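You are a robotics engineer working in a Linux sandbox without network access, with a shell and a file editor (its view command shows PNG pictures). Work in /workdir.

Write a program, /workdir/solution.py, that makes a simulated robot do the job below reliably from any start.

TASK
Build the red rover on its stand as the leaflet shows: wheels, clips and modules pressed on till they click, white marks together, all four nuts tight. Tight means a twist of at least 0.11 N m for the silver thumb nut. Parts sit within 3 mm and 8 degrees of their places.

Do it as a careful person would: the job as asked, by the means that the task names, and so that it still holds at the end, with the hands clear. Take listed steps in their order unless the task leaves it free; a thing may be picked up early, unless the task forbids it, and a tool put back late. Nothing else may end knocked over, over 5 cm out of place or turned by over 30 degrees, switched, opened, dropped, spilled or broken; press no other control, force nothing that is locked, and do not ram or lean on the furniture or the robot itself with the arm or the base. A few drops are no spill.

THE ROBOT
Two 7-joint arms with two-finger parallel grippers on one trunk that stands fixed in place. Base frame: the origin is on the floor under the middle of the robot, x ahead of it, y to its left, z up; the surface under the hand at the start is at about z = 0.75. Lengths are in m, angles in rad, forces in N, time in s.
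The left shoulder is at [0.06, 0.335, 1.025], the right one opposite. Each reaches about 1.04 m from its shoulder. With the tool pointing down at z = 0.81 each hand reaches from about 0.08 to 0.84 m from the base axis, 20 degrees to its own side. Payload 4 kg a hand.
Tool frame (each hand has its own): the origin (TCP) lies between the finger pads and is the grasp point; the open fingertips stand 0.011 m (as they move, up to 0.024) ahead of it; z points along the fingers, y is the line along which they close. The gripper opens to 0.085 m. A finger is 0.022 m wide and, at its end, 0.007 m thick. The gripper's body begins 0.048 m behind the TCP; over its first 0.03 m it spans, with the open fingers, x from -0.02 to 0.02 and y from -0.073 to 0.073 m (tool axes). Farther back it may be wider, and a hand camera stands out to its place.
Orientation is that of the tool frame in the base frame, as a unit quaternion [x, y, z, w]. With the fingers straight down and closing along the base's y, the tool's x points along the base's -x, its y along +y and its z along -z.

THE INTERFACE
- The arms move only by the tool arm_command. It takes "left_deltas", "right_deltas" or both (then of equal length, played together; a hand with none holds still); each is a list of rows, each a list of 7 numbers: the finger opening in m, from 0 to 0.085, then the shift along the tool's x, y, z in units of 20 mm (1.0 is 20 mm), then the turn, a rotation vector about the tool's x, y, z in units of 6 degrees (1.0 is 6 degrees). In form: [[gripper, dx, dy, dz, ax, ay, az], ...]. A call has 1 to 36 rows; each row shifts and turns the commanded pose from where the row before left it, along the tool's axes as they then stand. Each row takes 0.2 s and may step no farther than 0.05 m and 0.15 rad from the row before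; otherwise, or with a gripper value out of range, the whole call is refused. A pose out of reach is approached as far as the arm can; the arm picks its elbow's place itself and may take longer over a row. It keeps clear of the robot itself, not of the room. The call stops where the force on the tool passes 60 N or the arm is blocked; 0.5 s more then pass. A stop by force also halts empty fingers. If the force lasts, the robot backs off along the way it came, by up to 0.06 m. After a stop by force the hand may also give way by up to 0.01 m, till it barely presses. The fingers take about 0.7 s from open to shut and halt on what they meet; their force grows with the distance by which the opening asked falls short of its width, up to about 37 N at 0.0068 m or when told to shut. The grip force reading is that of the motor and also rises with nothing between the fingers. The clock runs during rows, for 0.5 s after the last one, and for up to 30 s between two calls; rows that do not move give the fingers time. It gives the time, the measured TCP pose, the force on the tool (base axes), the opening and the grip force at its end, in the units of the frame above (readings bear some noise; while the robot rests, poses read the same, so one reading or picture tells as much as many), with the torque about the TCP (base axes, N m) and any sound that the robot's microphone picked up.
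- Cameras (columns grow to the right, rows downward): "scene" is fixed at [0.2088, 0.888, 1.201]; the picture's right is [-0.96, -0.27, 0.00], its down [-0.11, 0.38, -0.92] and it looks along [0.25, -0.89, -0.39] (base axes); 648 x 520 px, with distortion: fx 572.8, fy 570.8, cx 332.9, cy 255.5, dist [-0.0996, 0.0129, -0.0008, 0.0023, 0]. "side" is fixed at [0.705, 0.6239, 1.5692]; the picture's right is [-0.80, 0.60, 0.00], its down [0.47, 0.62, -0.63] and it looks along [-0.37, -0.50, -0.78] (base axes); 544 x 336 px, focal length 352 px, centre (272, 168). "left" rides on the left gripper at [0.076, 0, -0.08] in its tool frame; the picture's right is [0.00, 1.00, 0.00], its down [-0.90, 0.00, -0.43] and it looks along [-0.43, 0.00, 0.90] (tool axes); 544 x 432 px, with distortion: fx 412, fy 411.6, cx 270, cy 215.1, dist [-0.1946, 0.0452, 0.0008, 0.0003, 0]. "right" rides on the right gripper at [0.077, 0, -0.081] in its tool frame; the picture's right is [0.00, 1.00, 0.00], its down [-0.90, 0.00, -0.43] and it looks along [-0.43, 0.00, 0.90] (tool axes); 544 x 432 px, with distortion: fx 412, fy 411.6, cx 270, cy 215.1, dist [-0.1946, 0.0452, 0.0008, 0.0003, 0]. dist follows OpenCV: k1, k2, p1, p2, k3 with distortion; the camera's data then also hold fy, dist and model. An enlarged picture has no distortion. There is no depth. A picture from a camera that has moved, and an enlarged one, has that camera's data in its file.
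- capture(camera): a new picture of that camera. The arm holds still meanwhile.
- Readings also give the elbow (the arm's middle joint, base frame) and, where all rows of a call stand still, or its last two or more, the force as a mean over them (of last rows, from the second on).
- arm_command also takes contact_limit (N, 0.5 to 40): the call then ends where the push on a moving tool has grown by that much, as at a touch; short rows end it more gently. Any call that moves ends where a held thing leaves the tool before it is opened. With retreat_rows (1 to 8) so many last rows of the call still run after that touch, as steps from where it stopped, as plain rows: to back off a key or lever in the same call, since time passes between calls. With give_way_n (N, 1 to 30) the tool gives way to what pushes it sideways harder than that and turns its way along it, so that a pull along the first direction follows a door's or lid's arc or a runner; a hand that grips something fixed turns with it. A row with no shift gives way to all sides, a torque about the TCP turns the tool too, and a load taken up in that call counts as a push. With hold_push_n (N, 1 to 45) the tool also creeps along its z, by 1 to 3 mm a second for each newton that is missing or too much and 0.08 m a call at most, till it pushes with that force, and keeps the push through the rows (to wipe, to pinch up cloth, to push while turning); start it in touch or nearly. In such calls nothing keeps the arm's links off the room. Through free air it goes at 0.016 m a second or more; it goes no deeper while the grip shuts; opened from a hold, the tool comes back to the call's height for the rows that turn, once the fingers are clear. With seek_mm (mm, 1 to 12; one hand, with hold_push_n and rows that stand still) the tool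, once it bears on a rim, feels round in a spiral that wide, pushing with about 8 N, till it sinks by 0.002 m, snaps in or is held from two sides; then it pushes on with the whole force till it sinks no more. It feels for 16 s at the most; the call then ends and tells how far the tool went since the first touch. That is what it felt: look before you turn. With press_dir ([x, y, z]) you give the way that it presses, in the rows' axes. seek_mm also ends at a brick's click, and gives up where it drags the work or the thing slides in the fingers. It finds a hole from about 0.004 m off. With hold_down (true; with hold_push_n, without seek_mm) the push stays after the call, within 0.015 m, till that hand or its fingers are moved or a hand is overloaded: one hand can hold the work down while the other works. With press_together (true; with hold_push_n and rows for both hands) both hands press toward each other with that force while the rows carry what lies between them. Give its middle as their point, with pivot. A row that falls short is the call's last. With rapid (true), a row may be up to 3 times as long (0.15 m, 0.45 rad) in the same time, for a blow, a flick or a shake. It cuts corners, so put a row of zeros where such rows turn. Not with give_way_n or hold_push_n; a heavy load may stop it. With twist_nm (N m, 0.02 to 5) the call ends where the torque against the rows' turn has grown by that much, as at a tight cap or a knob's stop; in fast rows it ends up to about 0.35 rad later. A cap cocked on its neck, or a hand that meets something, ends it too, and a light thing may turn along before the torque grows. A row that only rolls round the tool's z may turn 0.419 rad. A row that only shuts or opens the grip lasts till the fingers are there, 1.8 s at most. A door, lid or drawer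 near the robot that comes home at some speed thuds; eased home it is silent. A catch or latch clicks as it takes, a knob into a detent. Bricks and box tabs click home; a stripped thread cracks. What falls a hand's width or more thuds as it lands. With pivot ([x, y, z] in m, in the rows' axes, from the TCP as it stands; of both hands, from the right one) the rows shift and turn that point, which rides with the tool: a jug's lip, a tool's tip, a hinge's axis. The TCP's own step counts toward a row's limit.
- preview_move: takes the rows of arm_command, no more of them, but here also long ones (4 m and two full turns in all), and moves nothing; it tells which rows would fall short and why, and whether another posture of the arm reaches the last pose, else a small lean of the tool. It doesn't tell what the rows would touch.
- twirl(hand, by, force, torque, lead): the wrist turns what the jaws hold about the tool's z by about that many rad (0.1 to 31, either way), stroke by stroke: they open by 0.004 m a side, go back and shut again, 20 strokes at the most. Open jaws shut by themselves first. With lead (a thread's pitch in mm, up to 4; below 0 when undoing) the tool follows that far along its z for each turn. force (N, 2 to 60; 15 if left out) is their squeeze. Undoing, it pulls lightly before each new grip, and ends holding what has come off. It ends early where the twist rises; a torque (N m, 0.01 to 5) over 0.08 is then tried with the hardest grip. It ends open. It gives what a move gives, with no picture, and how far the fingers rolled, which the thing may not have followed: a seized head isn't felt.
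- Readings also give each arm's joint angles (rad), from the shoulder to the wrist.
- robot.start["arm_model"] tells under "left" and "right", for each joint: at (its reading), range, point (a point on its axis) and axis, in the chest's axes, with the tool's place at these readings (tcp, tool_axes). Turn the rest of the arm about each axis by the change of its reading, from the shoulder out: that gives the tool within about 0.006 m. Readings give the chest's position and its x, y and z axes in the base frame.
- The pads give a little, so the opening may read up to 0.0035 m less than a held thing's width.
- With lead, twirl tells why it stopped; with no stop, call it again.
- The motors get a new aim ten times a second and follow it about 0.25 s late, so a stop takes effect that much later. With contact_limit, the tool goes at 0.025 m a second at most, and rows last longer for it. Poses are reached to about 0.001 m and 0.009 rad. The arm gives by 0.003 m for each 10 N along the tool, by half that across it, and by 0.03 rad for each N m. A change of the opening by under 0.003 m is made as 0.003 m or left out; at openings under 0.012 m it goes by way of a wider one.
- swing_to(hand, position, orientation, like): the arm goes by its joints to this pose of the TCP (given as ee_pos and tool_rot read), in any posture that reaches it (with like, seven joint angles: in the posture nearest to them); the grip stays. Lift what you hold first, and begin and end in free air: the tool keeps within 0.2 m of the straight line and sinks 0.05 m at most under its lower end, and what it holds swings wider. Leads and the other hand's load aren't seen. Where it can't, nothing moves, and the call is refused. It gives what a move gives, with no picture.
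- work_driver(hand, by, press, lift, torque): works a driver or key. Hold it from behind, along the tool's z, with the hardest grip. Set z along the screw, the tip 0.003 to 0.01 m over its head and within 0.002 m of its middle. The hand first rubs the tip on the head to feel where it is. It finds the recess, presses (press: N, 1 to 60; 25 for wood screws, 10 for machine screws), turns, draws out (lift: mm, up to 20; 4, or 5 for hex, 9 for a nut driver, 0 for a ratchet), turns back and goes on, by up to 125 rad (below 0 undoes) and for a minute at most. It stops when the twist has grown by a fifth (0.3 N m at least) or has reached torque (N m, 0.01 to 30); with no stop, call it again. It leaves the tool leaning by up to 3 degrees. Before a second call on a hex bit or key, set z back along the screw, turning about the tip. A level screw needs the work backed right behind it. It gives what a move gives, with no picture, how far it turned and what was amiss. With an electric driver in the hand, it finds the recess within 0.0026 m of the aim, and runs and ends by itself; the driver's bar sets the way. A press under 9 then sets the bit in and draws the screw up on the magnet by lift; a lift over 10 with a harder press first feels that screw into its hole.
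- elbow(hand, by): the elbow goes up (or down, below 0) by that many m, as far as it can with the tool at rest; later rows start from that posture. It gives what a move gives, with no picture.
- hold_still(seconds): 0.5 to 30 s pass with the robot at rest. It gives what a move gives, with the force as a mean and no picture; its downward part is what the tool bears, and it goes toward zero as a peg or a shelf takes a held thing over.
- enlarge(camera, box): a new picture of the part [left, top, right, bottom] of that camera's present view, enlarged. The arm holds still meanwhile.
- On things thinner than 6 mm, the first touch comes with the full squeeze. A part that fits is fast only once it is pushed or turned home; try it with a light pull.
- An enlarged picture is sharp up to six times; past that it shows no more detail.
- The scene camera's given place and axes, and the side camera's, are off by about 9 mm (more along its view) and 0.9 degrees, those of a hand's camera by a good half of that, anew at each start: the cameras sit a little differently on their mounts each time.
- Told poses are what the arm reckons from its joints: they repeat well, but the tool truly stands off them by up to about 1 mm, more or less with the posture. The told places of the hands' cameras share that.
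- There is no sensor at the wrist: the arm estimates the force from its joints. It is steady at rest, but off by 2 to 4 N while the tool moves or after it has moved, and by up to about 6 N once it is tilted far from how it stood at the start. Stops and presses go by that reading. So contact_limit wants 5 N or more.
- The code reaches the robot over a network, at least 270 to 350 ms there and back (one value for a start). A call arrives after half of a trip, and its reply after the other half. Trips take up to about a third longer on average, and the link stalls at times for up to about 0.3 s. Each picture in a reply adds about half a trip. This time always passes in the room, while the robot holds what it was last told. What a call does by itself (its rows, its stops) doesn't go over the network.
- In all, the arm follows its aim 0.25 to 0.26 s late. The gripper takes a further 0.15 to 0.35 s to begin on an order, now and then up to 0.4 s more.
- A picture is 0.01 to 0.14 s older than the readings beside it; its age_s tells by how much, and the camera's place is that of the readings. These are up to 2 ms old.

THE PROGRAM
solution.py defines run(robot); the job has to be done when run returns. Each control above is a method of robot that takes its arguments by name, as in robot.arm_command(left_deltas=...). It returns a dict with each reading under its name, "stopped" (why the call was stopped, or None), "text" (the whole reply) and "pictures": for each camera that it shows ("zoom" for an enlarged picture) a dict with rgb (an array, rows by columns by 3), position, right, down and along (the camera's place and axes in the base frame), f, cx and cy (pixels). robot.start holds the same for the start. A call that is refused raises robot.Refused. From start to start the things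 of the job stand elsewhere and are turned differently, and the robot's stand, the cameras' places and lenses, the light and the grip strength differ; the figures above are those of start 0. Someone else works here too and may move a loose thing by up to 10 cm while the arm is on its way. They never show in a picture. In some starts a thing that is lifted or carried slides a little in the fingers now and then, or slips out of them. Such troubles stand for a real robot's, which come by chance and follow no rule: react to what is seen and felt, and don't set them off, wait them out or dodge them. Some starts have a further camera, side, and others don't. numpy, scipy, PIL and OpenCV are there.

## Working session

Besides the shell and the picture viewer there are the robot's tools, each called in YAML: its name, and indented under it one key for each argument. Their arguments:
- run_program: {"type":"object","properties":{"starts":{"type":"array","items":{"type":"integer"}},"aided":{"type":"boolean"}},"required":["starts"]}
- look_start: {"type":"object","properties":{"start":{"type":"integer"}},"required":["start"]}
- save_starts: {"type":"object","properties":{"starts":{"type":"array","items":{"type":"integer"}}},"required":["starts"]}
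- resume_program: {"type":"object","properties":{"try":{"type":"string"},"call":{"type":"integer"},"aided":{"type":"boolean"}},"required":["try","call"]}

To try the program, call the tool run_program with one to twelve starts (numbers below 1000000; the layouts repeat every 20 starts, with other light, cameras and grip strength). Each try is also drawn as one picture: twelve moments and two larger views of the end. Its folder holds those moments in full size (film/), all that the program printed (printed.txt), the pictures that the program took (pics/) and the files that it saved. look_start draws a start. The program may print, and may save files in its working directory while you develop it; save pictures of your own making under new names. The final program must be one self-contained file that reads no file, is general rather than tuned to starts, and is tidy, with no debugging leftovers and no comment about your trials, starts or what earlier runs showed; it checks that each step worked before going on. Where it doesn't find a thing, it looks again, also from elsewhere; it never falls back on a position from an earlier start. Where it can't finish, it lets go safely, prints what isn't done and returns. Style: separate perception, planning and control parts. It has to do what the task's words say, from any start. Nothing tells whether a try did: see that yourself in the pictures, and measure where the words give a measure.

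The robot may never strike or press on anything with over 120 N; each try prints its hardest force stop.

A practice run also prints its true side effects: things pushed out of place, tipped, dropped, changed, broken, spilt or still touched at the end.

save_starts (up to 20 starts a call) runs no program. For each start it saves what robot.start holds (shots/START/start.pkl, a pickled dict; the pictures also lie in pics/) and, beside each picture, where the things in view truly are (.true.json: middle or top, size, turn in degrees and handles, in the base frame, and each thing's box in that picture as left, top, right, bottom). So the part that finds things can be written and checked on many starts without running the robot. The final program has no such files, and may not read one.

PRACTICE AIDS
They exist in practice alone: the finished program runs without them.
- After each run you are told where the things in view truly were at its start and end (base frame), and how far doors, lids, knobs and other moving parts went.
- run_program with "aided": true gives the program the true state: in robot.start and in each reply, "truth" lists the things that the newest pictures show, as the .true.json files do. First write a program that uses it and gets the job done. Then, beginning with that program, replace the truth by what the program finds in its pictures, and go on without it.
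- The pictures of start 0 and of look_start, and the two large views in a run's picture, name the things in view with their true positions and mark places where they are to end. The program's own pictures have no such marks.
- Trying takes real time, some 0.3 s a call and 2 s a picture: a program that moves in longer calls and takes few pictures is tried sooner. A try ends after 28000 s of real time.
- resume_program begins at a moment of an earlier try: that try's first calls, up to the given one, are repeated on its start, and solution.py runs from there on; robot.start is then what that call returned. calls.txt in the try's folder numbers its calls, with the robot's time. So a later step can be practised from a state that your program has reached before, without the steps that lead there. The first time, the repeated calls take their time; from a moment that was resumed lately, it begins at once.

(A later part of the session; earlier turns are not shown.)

```bash
cd /workdir; cat src/e_kinematics.py; cat dev/spy.py; cat dev/e1.py; cat dev/lg.sh; ls runs
```

```text
from d_search import *


# ======================================================================================
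# Planning: reach and routes
# ======================================================================================

DOWN = np.diag([-1.0, 1.0, -1.0])
ROW_SHIFT, ROW_TURN = 0.04, 0.13


def upright_tool(yaw, tilt=0.0):
    """Fingers down, leaning by `tilt` the way that the hand's camera looks, which is `yaw`."""
    return rot(yaw * Z) @ rot(-tilt * Y) @ DOWN


def backed_off(T, distance):
    return shifted(T, -distance * T[:3, 2])


def straight(A, B, shift=ROW_SHIFT, angle=ROW_TURN):
    """Poses from A (left out) to B."""
    twist = twist_between(A, B)
    count = max(1, math.ceil(np.linalg.norm(twist[:3]) / shift), math.ceil(np.linalg.norm(twist[3:]) / angle))
    return [nudged(A, twist * (i + 1) / count) for i in range(count)]


class Chain:
    """The kinematics of one arm, worked for many postures at once."""

    EASY = np.array([0, 0.5, 0, 1.4, 0, 1.2, 0])
    SWIVEL, ROLL = 2, 6

    def __init__(self, model, chest):
        self.at, self.limits = np.array(model["at"]), np.array(model["range"])
        self.limits[3, 0], self.limits[5, 0] = 0.25, 0.1
        self.points = apply(chest, model["point"])
        self.side = np.sign(self.points[0, 1])
        self.axes = np.array([unit(chest[:3, :3] @ axis) for axis in model["axis"]])
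        self.skews = np.array([np.cross(np.eye(3), axis) for axis in self.axes])
        u, _, vt = np.linalg.svd(np.transpose(model["tool_axes"]))
        self.tool = chest @ pose(model["tcp"], u @ vt)

    def forward(self, q):
        """Tool poses, and a point and the axis of each joint."""
        angles = (np.atleast_2d(q) - self.at)[..., None, None]
        turns = np.eye(3) + np.sin(angles) * self.skews + (1 - np.cos(angles)) * (self.skews @ self.skews)
        R, t = np.eye(3), np.zeros(3)
        points, axes = np.empty((2, len(angles), 7, 3))
        for j in range(7):
            points[:, j], axes[:, j] = R @ self.points[j] + t, R @ self.axes[j]
            R = R @ turns[:, j]
            t = points[:, j] - R @ self.points[j]
        T = np.tile(np.eye(4), (len(angles), 1, 1))
        T[:, :3, :3], T[:, :3, 3] = R @ self.tool[:3, :3], R @ self.tool[:3, 3] + t
        return T, points, axes

    def solve(self, goals):
        """Elbow-up postures for these tool poses, and their strain (inf where out of reach)."""
        goals = np.reshape(goals, (-1, 4, 4))
        q = np.tile(self.EASY, (len(goals), 1))
        for _ in range(22):
            T, points, axes = self.forward(q)
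            error = np.c_[goals[:, :3, 3] - T[:, :3, 3], 0.3 * cross(T[:, :3, 2], goals[:, :3, 2])]
            swings = axes - (axes * T[:, None, :3, 2]).sum(2, keepdims=True) * T[:, None, :3, 2]
            J = np.concatenate([cross(axes, T[:, None, :3, 3] - points), 0.3 * swings], 2)
            J[:, [self.SWIVEL, self.ROLL]] = 0
            step = np.linalg.solve(J @ J.transpose(0, 2, 1) + 2e-4 * np.eye(7), J @ error[..., None])[..., 0]
            q = np.clip(q + step / np.maximum(1, np.abs(step).max(1) / 0.45)[:, None], *self.limits.T)
        T, points, axes = self.forward(q)
        q[:, self.ROLL] = np.arctan2((cross(T[:, :3, 0], goals[:, :3, 0]) * axes[:, self.ROLL]).sum(1),
                                     (T[:, :3, 0] * goals[:, :3, 0]).sum(1))
        room = np.minimum(q - self.limits[:, 0], self.limits[:, 1] - q)
        ahead, across = points[:, 5, 0], -self.side * points[:, 5, 1]
        strain = (ramp(room, 0.55, 0.1) ** 2).sum(1) + ramp(ahead, 0.22, 0.14) + ramp(across, 0.1, 0.36)
        usable = (np.linalg.norm(error, axis=1) < 0.002) & (room.min(1) > 0.1) & (ahead > 0.14) & (across < 0.36)
        return q, np.where(usable, strain, np.inf)

    def sweep(self, q_from, q_to):
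        """Tool poses on the way by the joints from one posture to another."""
        change = q_to - q_from
        count = 2 + int(np.abs(change) @ [35, 35, 20, 28, 14, 18, 7])
        return self.forward(q_from + np.linspace(0, 1, count)[:, None] * change)[0]


@functools.lru_cache(200)
def stamp(solid, pose_bytes):
    """The first cell that a placed solid covers on a millimetre grid, and its heights from there on."""
    T = np.frombuffer(pose_bytes).reshape(4, 4)
    cells = apply(T, solid.vertices)[:, :2] / MM
    low, high = np.floor(cells.min(0)).astype(int), np.ceil(cells.max(0)).astype(int)
    return low, solid.tops(T, *(np.arange(a, b + 1) * MM for a, b in zip(low, high)))


class Relief:
    """The height of things on a millimetre grid, widened by each of several margins.

    What clears the relief at some pose also clears it all the way straight up from there.
    """

    MARGINS = np.array([0, 1, 2, 4, 7, 12])
    KERNELS = [cv2.getStructuringElement(shape, (3, 3)) for shape in (cv2.MORPH_CROSS, cv2.MORPH_RECT)]

    def __init__(self, things, floor=-1.0):
        stamps = [stamp(solid, np.ascontiguousarray(T).tobytes()) for solid, T in things]
        border = self.MARGINS[-1] + 1
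        self.corner = np.min([low for low, _ in stamps], 0) - border
        self.size = np.max([low + tops.shape for low, tops in stamps], 0) + border - self.corner
        heights = np.full(self.size, floor, np.float32)
        for low, tops in stamps:
            i, j = low - self.corner
            patch = heights[i:i + tops.shape[0], j:j + tops.shape[1]]
            np.maximum(patch, tops, out=patch)
        self.layers = [heights]
        for margin in range(1, border):
            heights = cv2.dilate(heights, self.KERNELS[margin % 2]) + np.float32(MM)
            if margin in self.MARGINS:
                self.layers.append(heights)

    def room(self, cloud, poses):
        """For each pose of a cloud of points, the widest margin that it keeps (mm); -1 if it keeps none."""
        poses, cloud = np.float32(poses).reshape(-1, 4, 4), np.float32(cloud.T)
        rooms = np.full(len(poses), self.MARGINS[-1])
        for first in range(0, len(poses), 64):
            world = poses[first:first + 64, :3, :3] @ cloud + poses[first:first + 64, :3, 3:]
            i, j = (np.clip(world[:, k] * 1000 + np.float32(0.5 - self.corner[k]), 0, self.size[k] - 1).astype(np.int32)
                    for k in (0, 1))
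            cells, z = (i * int(self.size[1]) + j).ravel(), world[:, 2].ravel()
            close = np.flatnonzero(z <= self.layers[-1].ravel()[cells])
            for layer, kept in zip(self.layers[::-1], [*self.MARGINS[-2::-1], -1]):
                close = close[z[close] <= layer.ravel()[cells[close]]]
                rooms[first + close // cloud.shape[1]] = kept
        return rooms

    def hand_room(self, opening, tools):
        """The same for the hand, whose body is given a wider berth than its fingers."""
        rooms = self.room(finger_cloud(round(opening / MM)), tools)
        left = rooms >= 0
        body = self.room(BODY_CLOUD, np.reshape(tools, (-1, 4, 4))[left])
        rooms[left] = np.minimum(rooms[left], np.where(body < self.MARGINS[-1], body - 3, body))
        return rooms


@functools.cache
def finger_cloud(opening_mm):
    solid = fingers(opening_mm)
    fine = solid.skin(2.5 * MM)
    return np.vstack([solid.skin(6 * MM), fine[fine[:, 2] > solid.high[2] - 8 * MM]])


BODY_CLOUD = np.vstack([PALM.skin(10 * MM), WRIST.skin(22 * MM)])


def route(chain, A, q_from, B, relief, opening, load):
    """Poses, the first over A and the last over B, between which the arm can swing clear of everything."""
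    lowest, q_here = min(A[2, 3], B[2, 3]), chain.solve(A)[0][0]
    options = itertools.product((0, 0.015, 0.03, 0.05, 0.075, 0.1, 0.14, 0.19, 0.25),
                                ((1, True), (2, True), (2, False), (4, True), (4, False)))
    for rise, (legs, direct) in sorted(options, key=lambda option: option[0] + 0.035 * option[1][0]):
        ends = np.array([shifted(T, max(0, lowest + rise - T[2, 3]) * Z) for T in (A, B)])
        (q_first, q_last), strain = chain.solve(ends)
        q_first = q_from + wrap(q_first - q_here)
        stops = chain.forward(np.linspace(q_first, q_last, legs + 1))[0]
        axes = slice(0 if direct else 2, 3)
        stops[:, axes, 3] = np.linspace(*ends[:, axes, 3], legs + 1)
        stops[[0, -1]] = ends
        postures, strain = chain.solve(stops)
        postures[0] = q_first
        if not np.isfinite(strain[int(np.allclose(ends[0], A)):]).all():
            continue
        sweeps = [chain.sweep(a, b) for a, b in zip(postures, postures[1:])]
        if all(swept[:, 2, 3].min() > swept[[0, -1], 2, 3].min() - 0.04 and relief.hand_room(opening, swept).min() >= 12
               and (load is None or relief.room(load, swept).min() >= 12) for swept in sweeps):
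            return list(stops)
    return None


def viewpoints(chain, target, distance, yaw, slant):
    """Reachable tool poses whose camera faces the target, those nearest to the wanted view first."""
    askew = math.acos(CAMERA_IN_TOOL[2, 2])
    poses, costs = [], []
    for swing, lean in itertools.product(np.arange(-180, 180, 15) * DEG, np.array([0, -12, 12, 24, 36]) * DEG):
        R = upright_tool(yaw + swing, slant + lean - askew)
        poses.append(pose(target - R @ (CAMERA_IN_TOOL[:3, 3] + distance * CAMERA_IN_TOOL[:3, 2]), R))
        costs.append(abs(swing) + 2 * abs(lean))
    costs = costs + chain.solve(poses)[1]
    return [poses[i] for i in np.argsort(costs) if np.isfinite(costs[i])]
# ---- development harness (never part of the final program) ----
import pickle as _pk, time as _tm, traceback as _tb, base64 as _b64, builtins as _bi
np.set_printoptions(precision=1, suppress=True, linewidth=200)
_LOG = open('log.txt', 'w', buffering=1)
_FITS = open('fits.pkl', 'wb')
def log(*a): _bi.print(*a, file=_LOG)
def print(*a):
    log('##', *a)
    if not str(a[0]).startswith(' '): _bi.print(*a)
def _tl(T): return '%.0f' % (math.acos(min(1, -T[2, 2])) / DEG) + ('^' if T[2, 0] > .1 else 'v' if T[2, 0] < -.1 else '')
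def _short(s):
    return re.sub(r'; the commanded pose.*| \((left|right) hand\)', '', s).replace('the force on the tool changed by as much as was asked', 'TOUCH')
class Spy:
    def __init__(self, robot, n0=0):
        self._r, self.n, self.start, self.Refused, self.pics = robot, n0, robot.start, robot.Refused, 0
    def __getattr__(self, name):
        f = getattr(self._r, name)
        def call(**k):
            side = k.get('hand') or k.get('camera') or ('left' if 'left_deltas' in k else 'right')
            self.n += 1
            try: r = f(**k)
            except self.Refused as x:
                log(self.n, name, side, 'REFUSED', str(x)[:200]); raise
            opts = {a: (np.round(np.array(b, float), 2).tolist()) for a, b in k.items() if a not in ('hand', 'camera', 'position', 'orientation', 'like') and 'deltas' not in a}
            s = ''
            if name == 'arm_command':
                rows = np.array(k[side + '_deltas']); s = 'x%d op%.0f d%s ' % (len(rows), rows[0, 0] / MM, rows[:, 1:4].sum(0) * 20)
            if side + '_ee_pos' in r:
                s += 't%.0f p%s F%s w%.1f g%.0f' % (r['clock'], np.array(r[side + '_ee_pos']) / MM, np.array(r[side + '_wrist_force']), r[side + '_grip_width'] / MM, r[side + '_grip_force'])
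            extra = [l for l in r['text'].split('\n') if l.strip() and not l.startswith(('clock', 'left_', 'right_', 'chest', 'left joints', 'right joints')) and l != r['stopped']] if name != 'capture' else []
            if name == 'capture': self.pics += 1; s += 'pic%d' % self.pics
            if name != 'hold_still' or extra: log(self.n, name[:5], side[0].upper(), s, opts or '', _short(r['stopped'] or ''), ' / '.join(extra)[:400])
            return r
        return call
def _keep(tag, view, items):
    v = view.with_pixels(view.rgb)
    v.__class__ = _Plain; d = dict(v.__dict__)
    d['blockers'] = [(next(o for o in range(90) if fingers(o) is s), T) for s, T in view.blockers]
    if tag == 'pic': view.no = SPY.n; d['rgb'] = cv2.imencode('.png', d['rgb'])[1]
    else: d['rgb'] = None
    _pk.dump((tag, view.no, d, items), _FITS); _FITS.flush()
class _Plain: pass
def _wrap():
    g = globals()
    def sight_(kind, T, view, *a, f=sight):
        r = f(kind, T, view, *a); log('   sight', kind.name, '%.2f' % r[0], twist_between(T, r[1]) * 1e3); _keep('sight', view, [(kind.name, T), (kind.name, r[1])]); return r
    def held_(kind, T, view, tool, f=sight_held):
        r = f(kind, T, view, tool); log('   held', kind.name, '%.2f' % r[0], 'tool axes', (twist_between(T, r[1]).reshape(2, 3) @ tool[:3, :3]).ravel() * 1e3); _keep('held', view, [(kind.name, T), (kind.name, r[1])]); return r
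    def seat_(seat, goal, view, *a, f=seen_seat):
        r = f(seat, goal, view, *a); log('   seat', twist_between(goal, r) * 1e3); return r
    def in_seat(seat, views, bench, others, raised=0.0, f=seen_in_seat):
        r = f(seat, views, bench, others, raised)
        if not raised: log('   inspect', seat.kind.name, '%.2f' % r[0], twist_between(bench.place_of(seat), r[1]) * 1e3); _keep('inspect', views[-1], [(seat.kind.name, r[1])])
        return r
    def tray(views, bench, f=tray_motion):
        r = f(views, bench)
        if not np.allclose(r, np.eye(4)): log('   TRAY', twist_between(bench.chassis, r @ bench.chassis) * 1e3)
        return r
    def parts(kind, count, views, bench, f=find_parts, **k):
        t = _tm.time(); r = f(kind, count, views, bench, **k)
        log('   find', kind.name, 'any' * k.get('any_rest', 0), 'near' * ('radius' in k), *['| %.2f %s up%s' % (s, apply(T, kind.solid.middle) / MM, T[2, :3]) for s, T in r], '%.0fs' % (_tm.time() - t)); return r
    g.update(seen_in_seat=in_seat, tray_motion=tray, find_parts=parts)
    g.update(sight=sight_, sight_held=held_, seen_seat=seat_)
    def next_move(self, seats, f=Planner.next_move):
        _save(); t = _tm.time(); m = f(self, seats)
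        if m.cost < math.inf: log(f"=== {m.part.kind.name} {'seat %s' % (m.seat.T[:3, 3] / MM) if m.seat else 'STAGE'} {'RL'[m.hand]} cost {m.cost:.1f} w{m.width/MM:.0f} open{np.array(m.openings)/MM} {_tl(m.start@m.grip)}>{_tl(m.goal@m.grip)} from {m.start[:3,3]/MM} to {m.goal[:3,3]/MM} ({_tm.time()-t:.0f}s)")
        return m
    Planner.next_move = next_move
    def move(self, *goals, f=Arm.move, **k):
        r = f(self, *goals, **k); e = twist_between(goals[-1], self.T) * 1e3
        if k or np.abs(e[:3]).max() > 1.5: log('      err', e)
        return r
    Arm.move = move
    for name in ('lay', 'press', 'set_on_thread'):
        def home(self, f=getattr(Fitting, name)):
            r = f(self); log('   FIT', self.seat.kind.name, r, 'missing %.1f' % (self.missing / MM), 'off', (self.arm.T[:3, 3] - self.tool[:3, 3]) / MM); return r
        setattr(Fitting, name, home)
    def holding_pose(self, chain, hand, f=Planner.holding_pose):
        T = f(self, chain, hand)
        if T is not None: log('   holder z', T[:3, 2] * 10, 'x', T[:3, 0] * 10, 'gap %.0f' % (1e3 * min(s.distance(apply(inv(W) @ T, BODY_CLOUD)).min() for s, W in hand)))
        return T
    Planner.holding_pose = holding_pose
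    def report(self, setback, f=Builder.report):
        f(self, setback); self.fails = getattr(self, 'fails', 0) + 1
        if self.fails >= FAILS: raise SystemExit
    Builder.report = report
    def capture(self, f=Arm.capture):
        v = f(self); _keep('pic', v, []); return v
    Arm.capture = capture
_STATES = {}
def _save():
    B = BUILDER; seats = [s for st in B.steps for s in st]; b = B.bench
    _STATES[SPY.n] = dict(chassis=b.chassis, tray=b.tray, leaflet=b.leaflet, centre=B.scout.centre,
        parts=[dict(p.__dict__, kind=p.kind.name, seat=seats.index(p.seat) if p.seat else None) for p in b.parts],
        arms=[dict(correction=a.correction, bias=a.bias, opening=a.opening, parked=a.parked) for a in B.scout.arms], start={k: v for k, v in START.items() if k in ('arm_model', 'chest position', 'chest axes')})
    _pk.dump(_STATES, open('states.pkl', 'wb'))
def _restore(B, S):
    seats = [s for st in B.steps for s in st]; b = B.scout.bench = Bench(S['chassis']); b.tray, b.leaflet, B.scout.centre = S['tray'], S['leaflet'], S['centre']
    for p, d in zip(b.parts, S['parts']): p.__dict__.update(d, kind=p.kind, seat=None if d['seat'] is None else seats[d['seat']])
    for a, d in zip(B.scout.arms, S['arms']): a.__dict__.update(d); a.note(SPY.start)
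    B.scout.planner = Planner(b, [a.chain for a in B.scout.arms])
FAILS = 2
RESUME = None
_run = run
def run(robot):
    global SPY, START, Builder, red_spot
    S = RESUME and _pk.loads(_b64.b64decode(RESUME[1]))
    SPY = Spy(robot, RESUME[0] if S else 0); _wrap()
    if S:
        SPY.start = {'pictures': {}, **S['start'], **robot._r.hold_still(seconds=.5)} if False else {'pictures': {}, **SPY.hold_still(seconds=.5), **S['start']}
        red_spot = lambda views: S['centre']
    START = SPY.start
    class B(Builder):
        def __init__(self, robot):
            global BUILDER
            super().__init__(robot); BUILDER = self
            if S: _restore(self, S)
    Builder = B
    t = _tm.time()
    try: _run(SPY)
    except BaseException:
        log(_tb.format_exc()); _bi.print('CRASH', _tb.format_exc()[-400:])
    finally:
        log('real %.0f s, cpu %.0f s' % (_tm.time() - t, _tm.process_time()))
FAILS = 7
#!/bin/bash
# lg.sh run [from_call [to_call]] : condensed log
awk -v a=${2:-0} -v b=${3:-99999} '/^[0-9]+ /{n=$1} n>=a && n<=b' /workdir/runs/$1*/log.txt | grep -v "swing [LR] t.*g[0-9]* *$\|op85 .*g0 *$\|captu\|^      err" | sed -E "s/'(hold_push_n|press_dir|contact_limit|seek_mm)'/\1/g; s/arm_c //; s/ +/ /g; s/press_dir: \[[^]]*\]//; s/it sank and bears again, or is held from two sides/SANK/; s/tool went since the first touch/went/" | cut -c1-${W:-230}
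002_start0
003_start0
004_start5
005_start1
006_start5
007_start0
008_start0
008_start4
009_start0
009_start4
010_start1
010_start10
010_start2
010_start3
010_start5
010_start6
010_start7
010_start8
010_start9
011_start0
011_start1
011_start2
012_start0
013_start0
014_start0
015_start0
016_start0
017_start0
018_start0
019_start0
020_start0
021_start11
021_start12
021_start13
021_start14
021_start15
021_start16
021_start17
021_start18
021_start19
021_start21
021_start22
021_start23
```

```bash
cd /workdir; cat src/c_vision.py
```

```text
from b_models import *


# ======================================================================================
# Perception: fitting the models' edges to pictures
# ======================================================================================

HUES = {RED: (2, 14, 0.22), YELLOW: (50, 14, 0.25), BLUE: (222, 17, 0.30),
        ORANGE: (26, 12, 0.42), GREEN: (130, 40, 0.15), CYAN: (182, 16, 0.25)}
TINT = np.zeros((12, 3))
for _paint, _rgb in {RED: (1, 0, 0), YELLOW: (1, 0.8, 0), BLUE: (0, 0.3, 1), ORANGE: (1, 0.45, 0),
                     GREEN: (0, 1, 0.2), CYAN: (0, 1, 1)}.items():
    TINT[_paint] = unit(np.array(_rgb) - np.mean(_rgb))
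SHADE = np.zeros(12)
SHADE[[BLACK, HOLE, WHITE]] = -0.6, -1.0, 1.0
EDGE_BINS = 8
RANGE_ERROR = 0.01


def ramp(value, low, high):
    return np.clip((value - low) / (high - low), 0, 1)


def recent(method):
    """A property that is kept only for the last few views, as it takes much memory."""
    return property(functools.lru_cache(10)(method))


class View:
    """A picture, the place of its camera, and what of the robot stands in it."""

    def __init__(self, picture, position=None, correction=None, blockers=()):
        u, _, vt = np.linalg.svd(np.c_[picture["right"], picture["down"], picture["along"]])
        self.told = pose(picture["position"] if position is None else position, u @ vt)
        self.T = self.told if correction is None else self.told @ correction
        self.f = np.array([picture["f"], picture.get("fy", picture["f"])], float)
        self.centre = np.array([picture["cx"], picture["cy"]], float)
        self.dist = np.array(picture["dist"], float) if "dist" in picture else None
        self.rgb = np.ascontiguousarray(picture["rgb"][..., :3])
        self.size = np.array(self.rgb.shape[1::-1])
        self.blockers = list(blockers)

    def with_pixels(self, rgb):
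        """A view from the same place that shows this picture of any size."""
        other = View.__new__(View)
        other.told, other.T, other.dist, other.blockers = self.told, self.T, self.dist, self.blockers
        other.rgb, other.size = rgb, np.array(rgb.shape[1::-1])
        other.f, other.centre = self.f * other.size / self.size, (self.centre + 0.5) * other.size / self.size - 0.5
        return other

    def half(self):
        """The same view with half as many pixels."""
        size = np.round(self.size / math.sqrt(2)).astype(int)
        return self.with_pixels(cv2.resize(self.rgb, tuple(size), interpolation=cv2.INTER_AREA))

    def coarse(self, point, pixel):
        """The view reduced till a pixel covers about that length at this point."""
        return self if self.scale(point) * pixel < 1.2 or self.size[1] < 70 else self.half.coarse(point, pixel)

    @property
    def eye(self):
        return self.T[:3, 3]

    def project(self, points):
        local = (np.asarray(points) - self.eye) @ self.T[:3, :3]
        p = local[..., :2] / np.maximum(local[..., 2:], 0.01)
        if self.dist is not None:
            k1, k2, p1, p2, k3 = self.dist
            r2 = np.minimum((p * p).sum(-1, keepdims=True), 4)
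            p = (p * (1 + r2 * (k1 + r2 * (k2 + r2 * k3))) + 2 * p * (p @ [p2, p1])[..., None] + r2 * [p2, p1])
        return p * self.f + self.centre

    def on_level(self, pixel, z):
        """The point at height z that shows at this pixel."""
        p = (np.asarray(pixel, float) - self.centre) / self.f
        if self.dist is not None:
            p = cv2.undistortPoints(p.reshape(1, 1, 2), np.eye(3), self.dist).ravel()
        ray = self.T[:3, :3] @ np.r_[p, 1]
        return self.eye + ray * (z - self.eye[2]) / min(ray[2], -0.05)

    def scale(self, point):
        """Pixels for each metre at this point."""
        return self.f[0] / max(0.02, (point - self.eye) @ self.T[:3, 2])

    def inside(self, pixels, border=3):
        return ((pixels >= border) & (pixels <= self.size - 1 - border)).all(-1)

    def hidden(self, points, others=(), slack=0.5 * MM):
        """Which points lie behind the fingers or the other (solid, pose) pairs."""
        rays = points - self.eye
        ranges = np.linalg.norm(rays, axis=1)
        rays = rays / ranges[:, None]
        hidden = np.zeros(len(points), bool)
        for solid, T in [*self.blockers, *others]:
            toward = apply(T, solid.middle) - self.eye
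            along = rays @ toward
            near = np.flatnonzero((toward @ toward - along ** 2 < solid.radius ** 2) & (along - solid.radius < ranges))
            if len(near):
                hidden[near] |= solid.cast(apply(inv(T), self.eye), rays[near] @ T[:3, :3])[0] < ranges[near] - slack
        return hidden

    def shows(self, points, others=(), border=3):
        points = np.atleast_2d(points)
        return self.inside(self.project(points), border) & ~self.hidden(points, others)

    @recent
    def smooth(self):
        return cv2.GaussianBlur(self.rgb.astype(np.float32) / 255, (0, 0), 0.8)

    def grain(self):
        """The size of the brightness steps that noise alone makes."""
        steps = np.linalg.norm(self.smooth[::3, 1:] - self.smooth[::3, :-1], axis=2)
        return max(0.003, float(np.median(steps)))

    @recent
    def paints(self):
        """For each paint, how well each pixel agrees with it (0 to 255)."""
        hue, saturation, value = cv2.split(cv2.cvtColor(self.smooth, cv2.COLOR_RGB2HSV))
        maps = np.zeros((12, *hue.shape), np.uint8)
        coloured, usual = 255 * ramp(value * saturation, 0.03, 0.07), np.median(value[::3, ::3])
        for paint, (middle, width, least) in HUES.items():
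            off = 180 - np.abs(np.abs(hue - middle) - 180)
            maps[paint] = coloured * ramp(off, width + 5, width - 3) * ramp(saturation, least - 0.06, least + 0.08)
        plain = 255 * np.maximum(ramp(saturation, 0.4, 0.25), ramp(value * saturation, 0.09, 0.05))
        maps[[STEEL, GREY]] = plain
        maps[WHITE] = plain * ramp(value, 0.7 * usual, min(0.9, 1.3 * usual))
        maps[BLACK] = plain * (0.6 + 0.4 * ramp(value, usual, 0.6 * usual))
        maps[HOLE] = 255 * (0.5 + 0.5 * ramp(value, usual, 0.6 * usual))
        return maps

    @recent
    def edge_maps(self):
        """For each direction across an edge, how clearly each pixel lies on one (0 to 255)."""
        gx, gy = (cv2.Sobel(self.smooth, cv2.CV_32F, dx, 1 - dx, scale=1 / 8) for dx in (1, 0))
        xx, xy, yy = (cv2.transform(a * b, np.ones((1, 3))) for a, b in ((gx, gx), (gx, gy), (gy, gy)))
        steps = [np.sqrt(np.maximum(c * c * xx + 2 * c * s * xy + s * s * yy, 0))
                 for c, s in ((math.cos(a), math.sin(a)) for a in np.arange(EDGE_BINS) * math.pi / EDGE_BINS)]
        maps = []
        for k, across in enumerate(steps):
            excess = np.maximum(across - 1.5 * steps[k - EDGE_BINS // 2] - self.grain, 0)
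            maps.append((255 * excess / (excess + 0.02 + 2 * self.grain)).astype(np.uint8))
        return np.array(maps)


@dataclass
class Outline:
    """Sample points on the edges of a solid that a view should show."""
    points: np.ndarray
    tangents: np.ndarray
    paints: np.ndarray
    weights: np.ndarray

    def project(self, T, view):
        """World points, their pixels, and the unit normals from the first paint to the second."""
        world = apply(T, self.points)
        pixels = view.project(world)
        along = view.project(world + 1e-4 * self.tangents @ T[:3, :3].T) - pixels
        along /= np.linalg.norm(along, axis=1, keepdims=True) + 1e-12
        return world, pixels, along[:, ::-1] * (-1, 1)


def outline_of(solid, T, view, others=(), most=400):
    eye = apply(inv(T), view.eye)
    facing = solid.planes[:, :3] @ eye + solid.planes[:, 3] > 0
    a, b = facing[solid.edges[:, 2]], facing[solid.edges[:, 3]]
    ends = solid.vertices[solid.edges[(a != b) | (a & b & solid.sharp), :2]]
    pixels = view.project(apply(T, ends))
    lengths = np.minimum(np.linalg.norm(pixels[:, 1] - pixels[:, 0], axis=1), 1500)
    lengths[((pixels < 0).all(1) | (pixels > view.size).all(1)).any(1)] = 0
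    reach = np.cumsum(lengths)
    stations = np.arange(0.7, reach[-1], max(2.5, reach[-1] / (1.6 * most)))
    index = np.searchsorted(reach, stations)
    spans = ends[index, 1] - ends[index, 0]
    points = ends[index, 1] - spans * ((reach[index] - stations) / lengths[index])[:, None]
    keep = view.shows(apply(T, points), others)
    points, tangents = points[keep], spans[keep] / np.linalg.norm(spans[keep], axis=1, keepdims=True)

    rays = points - eye
    ranges = np.linalg.norm(rays, axis=1)
    rays /= ranges[:, None]
    aside = cross(rays, tangents)
    sine = np.linalg.norm(aside, axis=1)
    aside *= (1 / view.f[0] / (sine + 1e-9))[:, None]
    hits, faces = (r.reshape(4, -1) for r in
                   solid.cast(eye, np.vstack([rays + k * aside for k in (-1.2, 1.2, -0.02, 0.02)])))
    paints = np.where(np.isfinite(hits[:2]), solid.paints[faces[:2]], BARE)
    bend = (solid.planes[faces[0], :3] * solid.planes[faces[1], :3]).sum(1)
    border = paints[0] != paints[1]
    keep = (hits[2:].min(0) > ranges - 0.3 * MM) & (sine > 0.15) & (border | ((bend < 0.8) & (paints[0] != BARE)))
    weights = np.where(border, 1.0, np.where(bend < 0.4, 0.5, 0.2))
    return Outline(points[keep], tangents[keep], paints.T[keep], weights[keep])


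def find_edges(view, outline, pixels, normals, reach):
    """Offset along each normal to the picture's best matching edge, and how clear that is (0 to 1)."""
    step = 0.5 if reach <= 6 else 1.0
    offsets = np.arange(-reach - 2, reach + 2.01, step)
    profile = 0
    for shift in (-1.5, 0, 1.5):
        at = ((pixels + shift * normals[:, ::-1] * (1, -1))[:, None]
              + offsets[:, None] * normals[:, None]).astype(np.float32)
        profile = profile + cv2.remap(view.smooth, at[..., 0], at[..., 1], cv2.INTER_CUBIC,
                                      borderMode=cv2.BORDER_REPLICATE) / 3
    slope = np.linalg.norm(profile[:, 2:] - profile[:, :-2], axis=2) / (2 * step)
    k = int(2 / step)
    before, after = profile[:, :-2 * k], profile[:, 2 * k:]
    peak, lower, upper = (slope[:, k - 1 + s:slope.shape[1] - k + 1 + s] for s in (0, -1, 1))

    def tint(rgb):
        return (rgb - rgb.mean(2, keepdims=True)) / (rgb.max(2, keepdims=True) + 0.1)

    first, second = outline.paints.T
    hue_step = ((tint(after) - tint(before)) * (TINT[second] - TINT[first])[:, None]).sum(2)
    shade_step = (after - before).mean(2) * (SHADE[second] - SHADE[first])[:, None]
    agreement = np.clip(0.7 + 0.6 * np.tanh(hue_step / 0.1) + 0.3 * np.tanh(shade_step / 0.05), 0.05, 1.0)
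    excess = np.maximum(peak - 1.5 * view.grain, 0)
    clear = np.where((peak >= upper) & (peak > lower), excess / (excess + 0.008 + view.grain), 0) * agreement
    best = (clear * np.exp(-0.5 * (offsets[k:-k] / (0.8 * reach)) ** 2)).argmax(1)
    rows = np.arange(len(best))
    a, b, c = lower[rows, best], peak[rows, best], upper[rows, best]
    fine = np.clip(0.5 * (a - c) / np.minimum(a - 2 * b + c, -1e-6), -0.5, 0.5)
    return offsets[k:-k][best] + fine * step, clear[rows, best]


def edge_equations(view, outline, T, reach):
    """Normal equations for the twist of T that brings the outline onto the picture's edges."""
    if len(outline.points) < 6:
        return np.zeros((6, 6)), np.zeros(6)
    world, pixels, normals = outline.project(T, view)
    offsets, clear = find_edges(view, outline, pixels, normals, reach)
    weights = outline.weights * clear ** 2 / (1 + (offsets / (0.4 * reach)) ** 2) / max(1.0, reach / 2) ** 2
    push = np.stack([((view.project(world + 1e-5 * axis) - pixels) * normals).sum(1) / 1e-5 for axis in (X, Y, Z)], 1)
    J = np.c_[push, cross(world - T[:3, 3], push)]
    return J.T @ (J * weights[:, None]), J.T @ (weights * offsets)


def spread(shift, angle, axes=None):
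    """Weight matrix of a pose that is known to within these shifts and angles along the given axes."""
    frame = np.kron(np.eye(2), np.eye(3) if axes is None else axes)
    sigmas = np.r_[np.broadcast_to(shift, 3), np.broadcast_to(angle, 3)]
    return frame @ np.diag(4 / sigmas ** 2) @ frame.T


def range_doubt(view, point):
    """The covariance that goes with judging the range of a thing by its size in one picture."""
    ray = np.r_[point - view.eye, 0, 0, 0]
    return np.outer(ray, ray) * RANGE_ERROR ** 2 / 4


def fit_pose(solid, T, views, prior, reach, others=(), expected=None, most=400):
    """Refine a pose, first seeking edges `reach` metres off; `prior` holds it near the expected one."""
    expected = T if expected is None else expected
    widest = max(view.scale(apply(T, solid.middle)) for view in views) * reach
    rounds = max(0, math.ceil(math.log(max(widest, 2) / 2, 1.4))) + 3
    doubts = [range_doubt(view, apply(T, solid.middle)) for view in views]
    outlines = None
    for index in range(rounds):
        if index % 3 == 0:
            outlines = [outline_of(solid, T, view, others, most) for view in views]
        H, g = prior.copy(), prior @ twist_between(T, expected)
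        for view, outline, doubt in zip(views, outlines, doubts):
            pixels = view.scale(apply(T, solid.middle)) * reach / 1.4 ** index
            dH, dg = edge_equations(view, outline, T, int(np.clip(round(pixels), 2, 40)))
            softened = np.linalg.inv(np.eye(6) + dH @ doubt)
            H, g = H + softened @ dH, g + softened @ dg
        T = nudged(T, np.linalg.solve(H, g))
    return T


def face_points(solid, T, view, others=(), across=12):
    """Points spread over the visible faces of a solid, and their paints."""
    eye = apply(inv(T), view.eye)
    toward = unit(solid.middle - eye)
    u = unit(cross(toward, [0.3, 0.5, 0.8]))
    frame = np.array([u, cross(toward, u)])
    flat = (solid.vertices - solid.middle) @ frame.T
    grid = np.stack(np.meshgrid(*(np.linspace(a, b, 2 * across + 1)[1::2] for a, b in zip(flat.min(0), flat.max(0)))), -1)
    rays = solid.middle + grid.reshape(-1, 2) @ frame - eye
    ranges, faces = solid.cast(eye, rays)
    hit = np.isfinite(ranges)
    points = eye + rays[hit] * ranges[hit, None]
    keep = view.shows(apply(T, points), others)
    return points[keep], solid.paints[faces[hit]][keep], keep.mean() if len(keep) else 0.0


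def support(solid, T, view, others=()):
    """How well the picture bears out this pose (0 to 1), and what share of the solid it shows."""
    outline = outline_of(solid, T, view, others)
    points, paints, share = face_points(solid, T, view, others, across=16)
    if len(outline.points) < 10 or len(points) < 5:
        return 0.0, 0.0
    _, pixels, normals = outline.project(T, view)
    slack = max(1.0, 0.2 * MM * view.scale(apply(T, solid.middle)))
    offsets, clear = find_edges(view, outline, pixels, normals, math.ceil(2 * slack))
    edges = np.average(clear * np.exp(-0.5 * (offsets / slack) ** 2), weights=outline.weights)
    u, v = np.round(view.project(apply(T, points))).astype(int).T
    colours = view.paints[paints, v, u].mean() / 255
    return float(edges * (0.35 + 0.65 * colours)), float(share)


def joint_support(solid, T, views, others=()):
    """The support of all views together, each counted by how much of the solid it shows."""
    scores, shares = np.array([support(solid, T, view, others) for view in views]).T
    return float(scores @ shares ** 2 / (shares @ shares + 0.1 * (1 - shares.max())))


def pad_view(views):
    """The mean of a hand's pictures, in which only its own fingers stay sharp, placed in the tool frame."""
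    view = views[0].with_pixels((255 * (np.mean([v.rgb for v in views], 0) / 255) ** 0.7).astype(np.uint8))
    view.told = view.T = CAMERA_IN_TOOL
    view.blockers = [(PAD_LINKS, np.eye(4))]
    return view


def rough_mount(pads):
    """How the hand's camera sits on its mount, as far as the fingers in its picture tell."""
    best = np.eye(4)
    for step, counts in ((np.array([0.005, 0.005, 0.009]), (2, 2, 2)), (np.array([0.002, 0.002, 0.004]), (1, 1, 1))):
        tries = [shifted(best, CAMERA_IN_TOOL[:3, :3] @ (step * k))
                 for k in itertools.product(*(range(-n, n + 1) for n in counts))]
        fits = [fit_pose(OPEN_PADS, T, [pads], spread(0.01, 0.003), 0.55 * step[0], most=100) for T in tries]
        best = max(fits, key=lambda T: support(OPEN_PADS, T, pads)[0])
    return inv(CAMERA_IN_TOOL) @ inv(best) @ CAMERA_IN_TOOL


def calibrate(views, pads, T, correction):
    """Fit the chassis and the hand camera's seat on its mount to views from several sides."""
    level = spread([0.05, 0.05, 0.02], [0.002, 0.002, 0.3])
    firmness = spread(0.012, 0.02)
    sightings = [(view, CHASSIS, spread(0.5 * MM, 0.0012)) for view in views]
    sightings.append((pads, OPEN_PADS, spread(0.1 * MM, 0.003)))
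    for reach in (14, 12, 10, 8, 6, 4, 3, 2, 2, 2):
        H, g = np.zeros((12, 12)), np.zeros(12)
        H[:6, :6], H[6:, 6:] = level, firmness
        g[:6] = level @ twist_between(T, pose(T[:3, 3], rot(heading(T) * Z)))
        g[6:] = -firmness @ np.r_[correction[:3, 3], rotvec(correction)]
        for view, solid, trust in sightings:
            where, loose = (T, 1) if solid is CHASSIS else (np.eye(4), 0)
            view.T = view.told @ correction
            dH, dg = edge_equations(view, outline_of(solid, where, view, most=600), where, reach if loose else 3)
            softened = np.linalg.inv(np.eye(6) + dH @ np.linalg.inv(trust))
            R = view.told[:3, :3]
            lever = np.cross(np.eye(3), where[:3, 3] - view.eye)
            J = np.c_[loose * np.eye(6), -np.block([[R, -lever @ R], [np.zeros((3, 3)), R]])]
            H, g = H + J.T @ softened @ dH @ J, g + J.T @ softened @ dg
        step = np.linalg.solve(H, g)
        T, correction = nudged(T, step[:6]), nudged(correction, step[6:])
    for view in views:
        view.T = view.told @ correction
    return T, correction
```

```bash
cd /workdir; grep -n "===\|##\|FIT" runs/021_start18/log.txt | cut -c1-210 | head -100; tail -3 runs/021_start18/log.txt
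```

```text
57:=== motor seat [-33.5  46.   11.2] R cost 6.1 w65 open[77. 73.] 45^>45v from [612.9 111.1 758.5] to [ 493.2 -176.3  791.2] (3s)
83:   FIT motor True missing -0.4 off [-0.7 -5.2 -0.4]
89:=== motor STAGE R cost 7.4 w22 open[34.4 30.4] 0>0 from [ 544.7 -292.2  764.2] to [ 684.9 -440.2  759.1] (4s)
108:=== motor seat [-33.5 -46.   11.2] R cost 4.1 w65 open[77. 73.] 60^>30v from [ 685.  -440.1  759.1] to [493.1 -84.3 791.2] (0s)
134:   FIT motor True missing 0.0 off [0.1 0.2 0. ]
140:=== clip seat [-36. -46.   0.] R cost 2.9 w12 open[24. 20.] 8^>15^ from [602.6 -50.9 751.2] to [495.6 -84.3 780. ] (1s)
177:   FIT clip False missing -0.0 off [ 0.1  1.3 -0. ]
189:   FIT clip False missing 0.3 off [-0.1  0.4  0.3]
201:   FIT clip False missing 0.4 off [-0.2  1.1  0.4]
213:## Trying again: the clip would not go in.
214:=== clip seat [-36. -46.   0.] L cost 3.0 w12 open[24. 20.] 9v>15v from [601.5 -52.2 750.6] to [495.6 -84.3 780. ] (0s)
221:=== clip seat [-36. -46.   0.] L cost 2.9 w12 open[24. 20.] 6>15v from [602.  -50.9 751.7] to [495.6 -84.3 780. ] (0s)
246:   FIT clip True missing -0.2 off [ 1.   0.1 -0.2]
252:=== clip seat [-36.  46.   0.] L cost 6.7 w26 open[37.6 33.6] 45v>45^ from [358.3  51.8 760.6] to [ 495.7 -176.3  780. ] (0s)
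279:   FIT clip True missing -0.9 off [-0.1  0.6 -0.9]
285:=== wheel seat [-55.  -66.   11.2] L cost 1.7 w56 open[68.2 64.2] 45^>45v from [394.5 -10.9 754.4] to [514.6 -64.3 791.2] (1s)
317:   FIT wheel True missing -0.2 off [ 1.2 -0.2  1.1]
326:=== beacon STAGE R cost 5.2 w20 open[32. 28.] 15^>15^ from [ 534.6 -217.4  764.5] to [404.4 196.5 764.6] (1s)
347:=== wheel seat [-55.   66.   11.2] R cost 1.7 w56 open[68.2 64.2] 45v>45^ from [ 389.4 -280.4  754.5] to [ 514.7 -196.3  791.1] (0s)
382:   FIT wheel True missing -1.5 off [ 0.   1.5 10.5]
396:## The wheel is fast, but the pictures do not show it well.
397:=== battery seat [22.  0.  0.] R cost 0.6 w34 open[46. 42.] 0>0 from [464.8  84.8 754.5] to [ 437.6 -130.4  780. ] (1s)
419:   FIT battery True missing 1.8 off [0.3 0.2 1.8]
426:=== line sensor seat [82.  0.  0.] R cost 2.7 w16 open[28. 21.] 0>0 from [353.3 110.7 755.3] to [ 377.6 -130.4  780.1] (0s)
459:   FIT line sensor True missing 0.9 off [-0.1 -2.1  0.9]
469:=== spacer seat [-86. -48.   0.] L cost 1.0 w13 open[25. 21.] 1>0 from [474.3 309.3 790.1] to [547.8 -83.5 821.9] (3s)
492:   FIT spacer True missing 0.5 off [0.4 0.  0.5]
498:=== spacer seat [-86.  48.   0.] L cost 1.0 w13 open[25. 21.] 15^>15^ from [530.1 256.6 754.5] to [ 547.9 -179.5  779.9] (3s)
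519:   FIT spacer True missing 0.6 off [-0.2  0.5  0.6]
526:=== spacer seat [ 86. -48.   0.] L cost 0.8 w13 open[25. 21.] 0>0 from [541.2 134.4 754.5] to [375.8 -83.6 780.1] (3s)
554:   FIT spacer True missing 0.1 off [-0.5 -0.2  0.1]
564:=== spacer seat [86. 48.  0.] L cost 0.9 w13 open[25. 21.] 15v>15v from [433.7 262.7 754.6] to [ 375.9 -179.6  780.1] (4s)
590:   FIT spacer True missing 0.5 off [-0.1  0.6  0.5]
599:=== deck seat [ 0.  0. 46.] R cost 0.1 w50 open[62. 58.] 8^>0 from [ 477.4 -503.   771.5] to [ 461.9 -131.6  826. ] (0s)
621:   FIT deck True missing 0.6 off [ 0.7 -0.4  0.6]
627:=== nut seat [ 86. -48.  46.] R cost 1.4 w22 open[34. 31.] 0>0 from [361.1 248.6 754.6] to [375.8 -83.6 826.1] (0s)
658:   FIT nut True missing 5.3 off [0.1 0.1 5.3]
674:=== nut seat [-86. -48.  46.] L cost 1.7 w22 open[34. 31.] 0>0 from [494.8 194.2 754.6] to [550.5 -84.8 825.9] (0s)
699:   FIT nut True missing 5.1 off [-2.4  1.7  5.1]
716:=== nut seat [86. 48. 46.] L cost 1.3 w22 open[34. 31.] 0>0 from [582.4 231.9 754.6] to [ 378.4 -180.8  826.1] (0s)
745:   FIT nut True missing 5.4 off [-0.7 -0.1  5.4]
767:=== nut STAGE L cost 4.6 w22 open[34. 30.] 0>0 from [666.7 199.9 749.6] to [459.5  67.2 754.6] (1s)
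786:=== nut seat [-86.  48.  46.] R cost 1.7 w22 open[34. 31.] 0>0 from [459.   66.7 754.7] to [ 550.4 -180.8  825.9] (0s)
809:   FIT nut True missing 4.9 off [-0.2  0.8  4.9]
821:=== beacon seat [42.  0. 46.] L cost 3.7 w20 open[32. 28.] 60^>30v from [409.  193.6 763.8] to [ 422.4 -132.8  826. ] (0s)
849:   FIT beacon True missing 0.3 off [0.1 0.3 0.3]
855:=== sonar STAGE R cost 8.4 w45 open[51. 53.] 30v>60^ from [ 281.4 -330.6  754.6] to [ 691.1 -439.8  749.6] (5s)
860:## Trying again: no way was found to fit the sonar.
869:## Trying again: no way was found to fit the sonar.
878:## Trying again: no way was found to fit the sonar.
887:## Trying again: no way was found to fit the sonar.
896:## Trying again: no way was found to fit the sonar.
905:## Trying again: no way was found to fit the sonar.
SystemExit

real 6220 s, cpu 364 s
```

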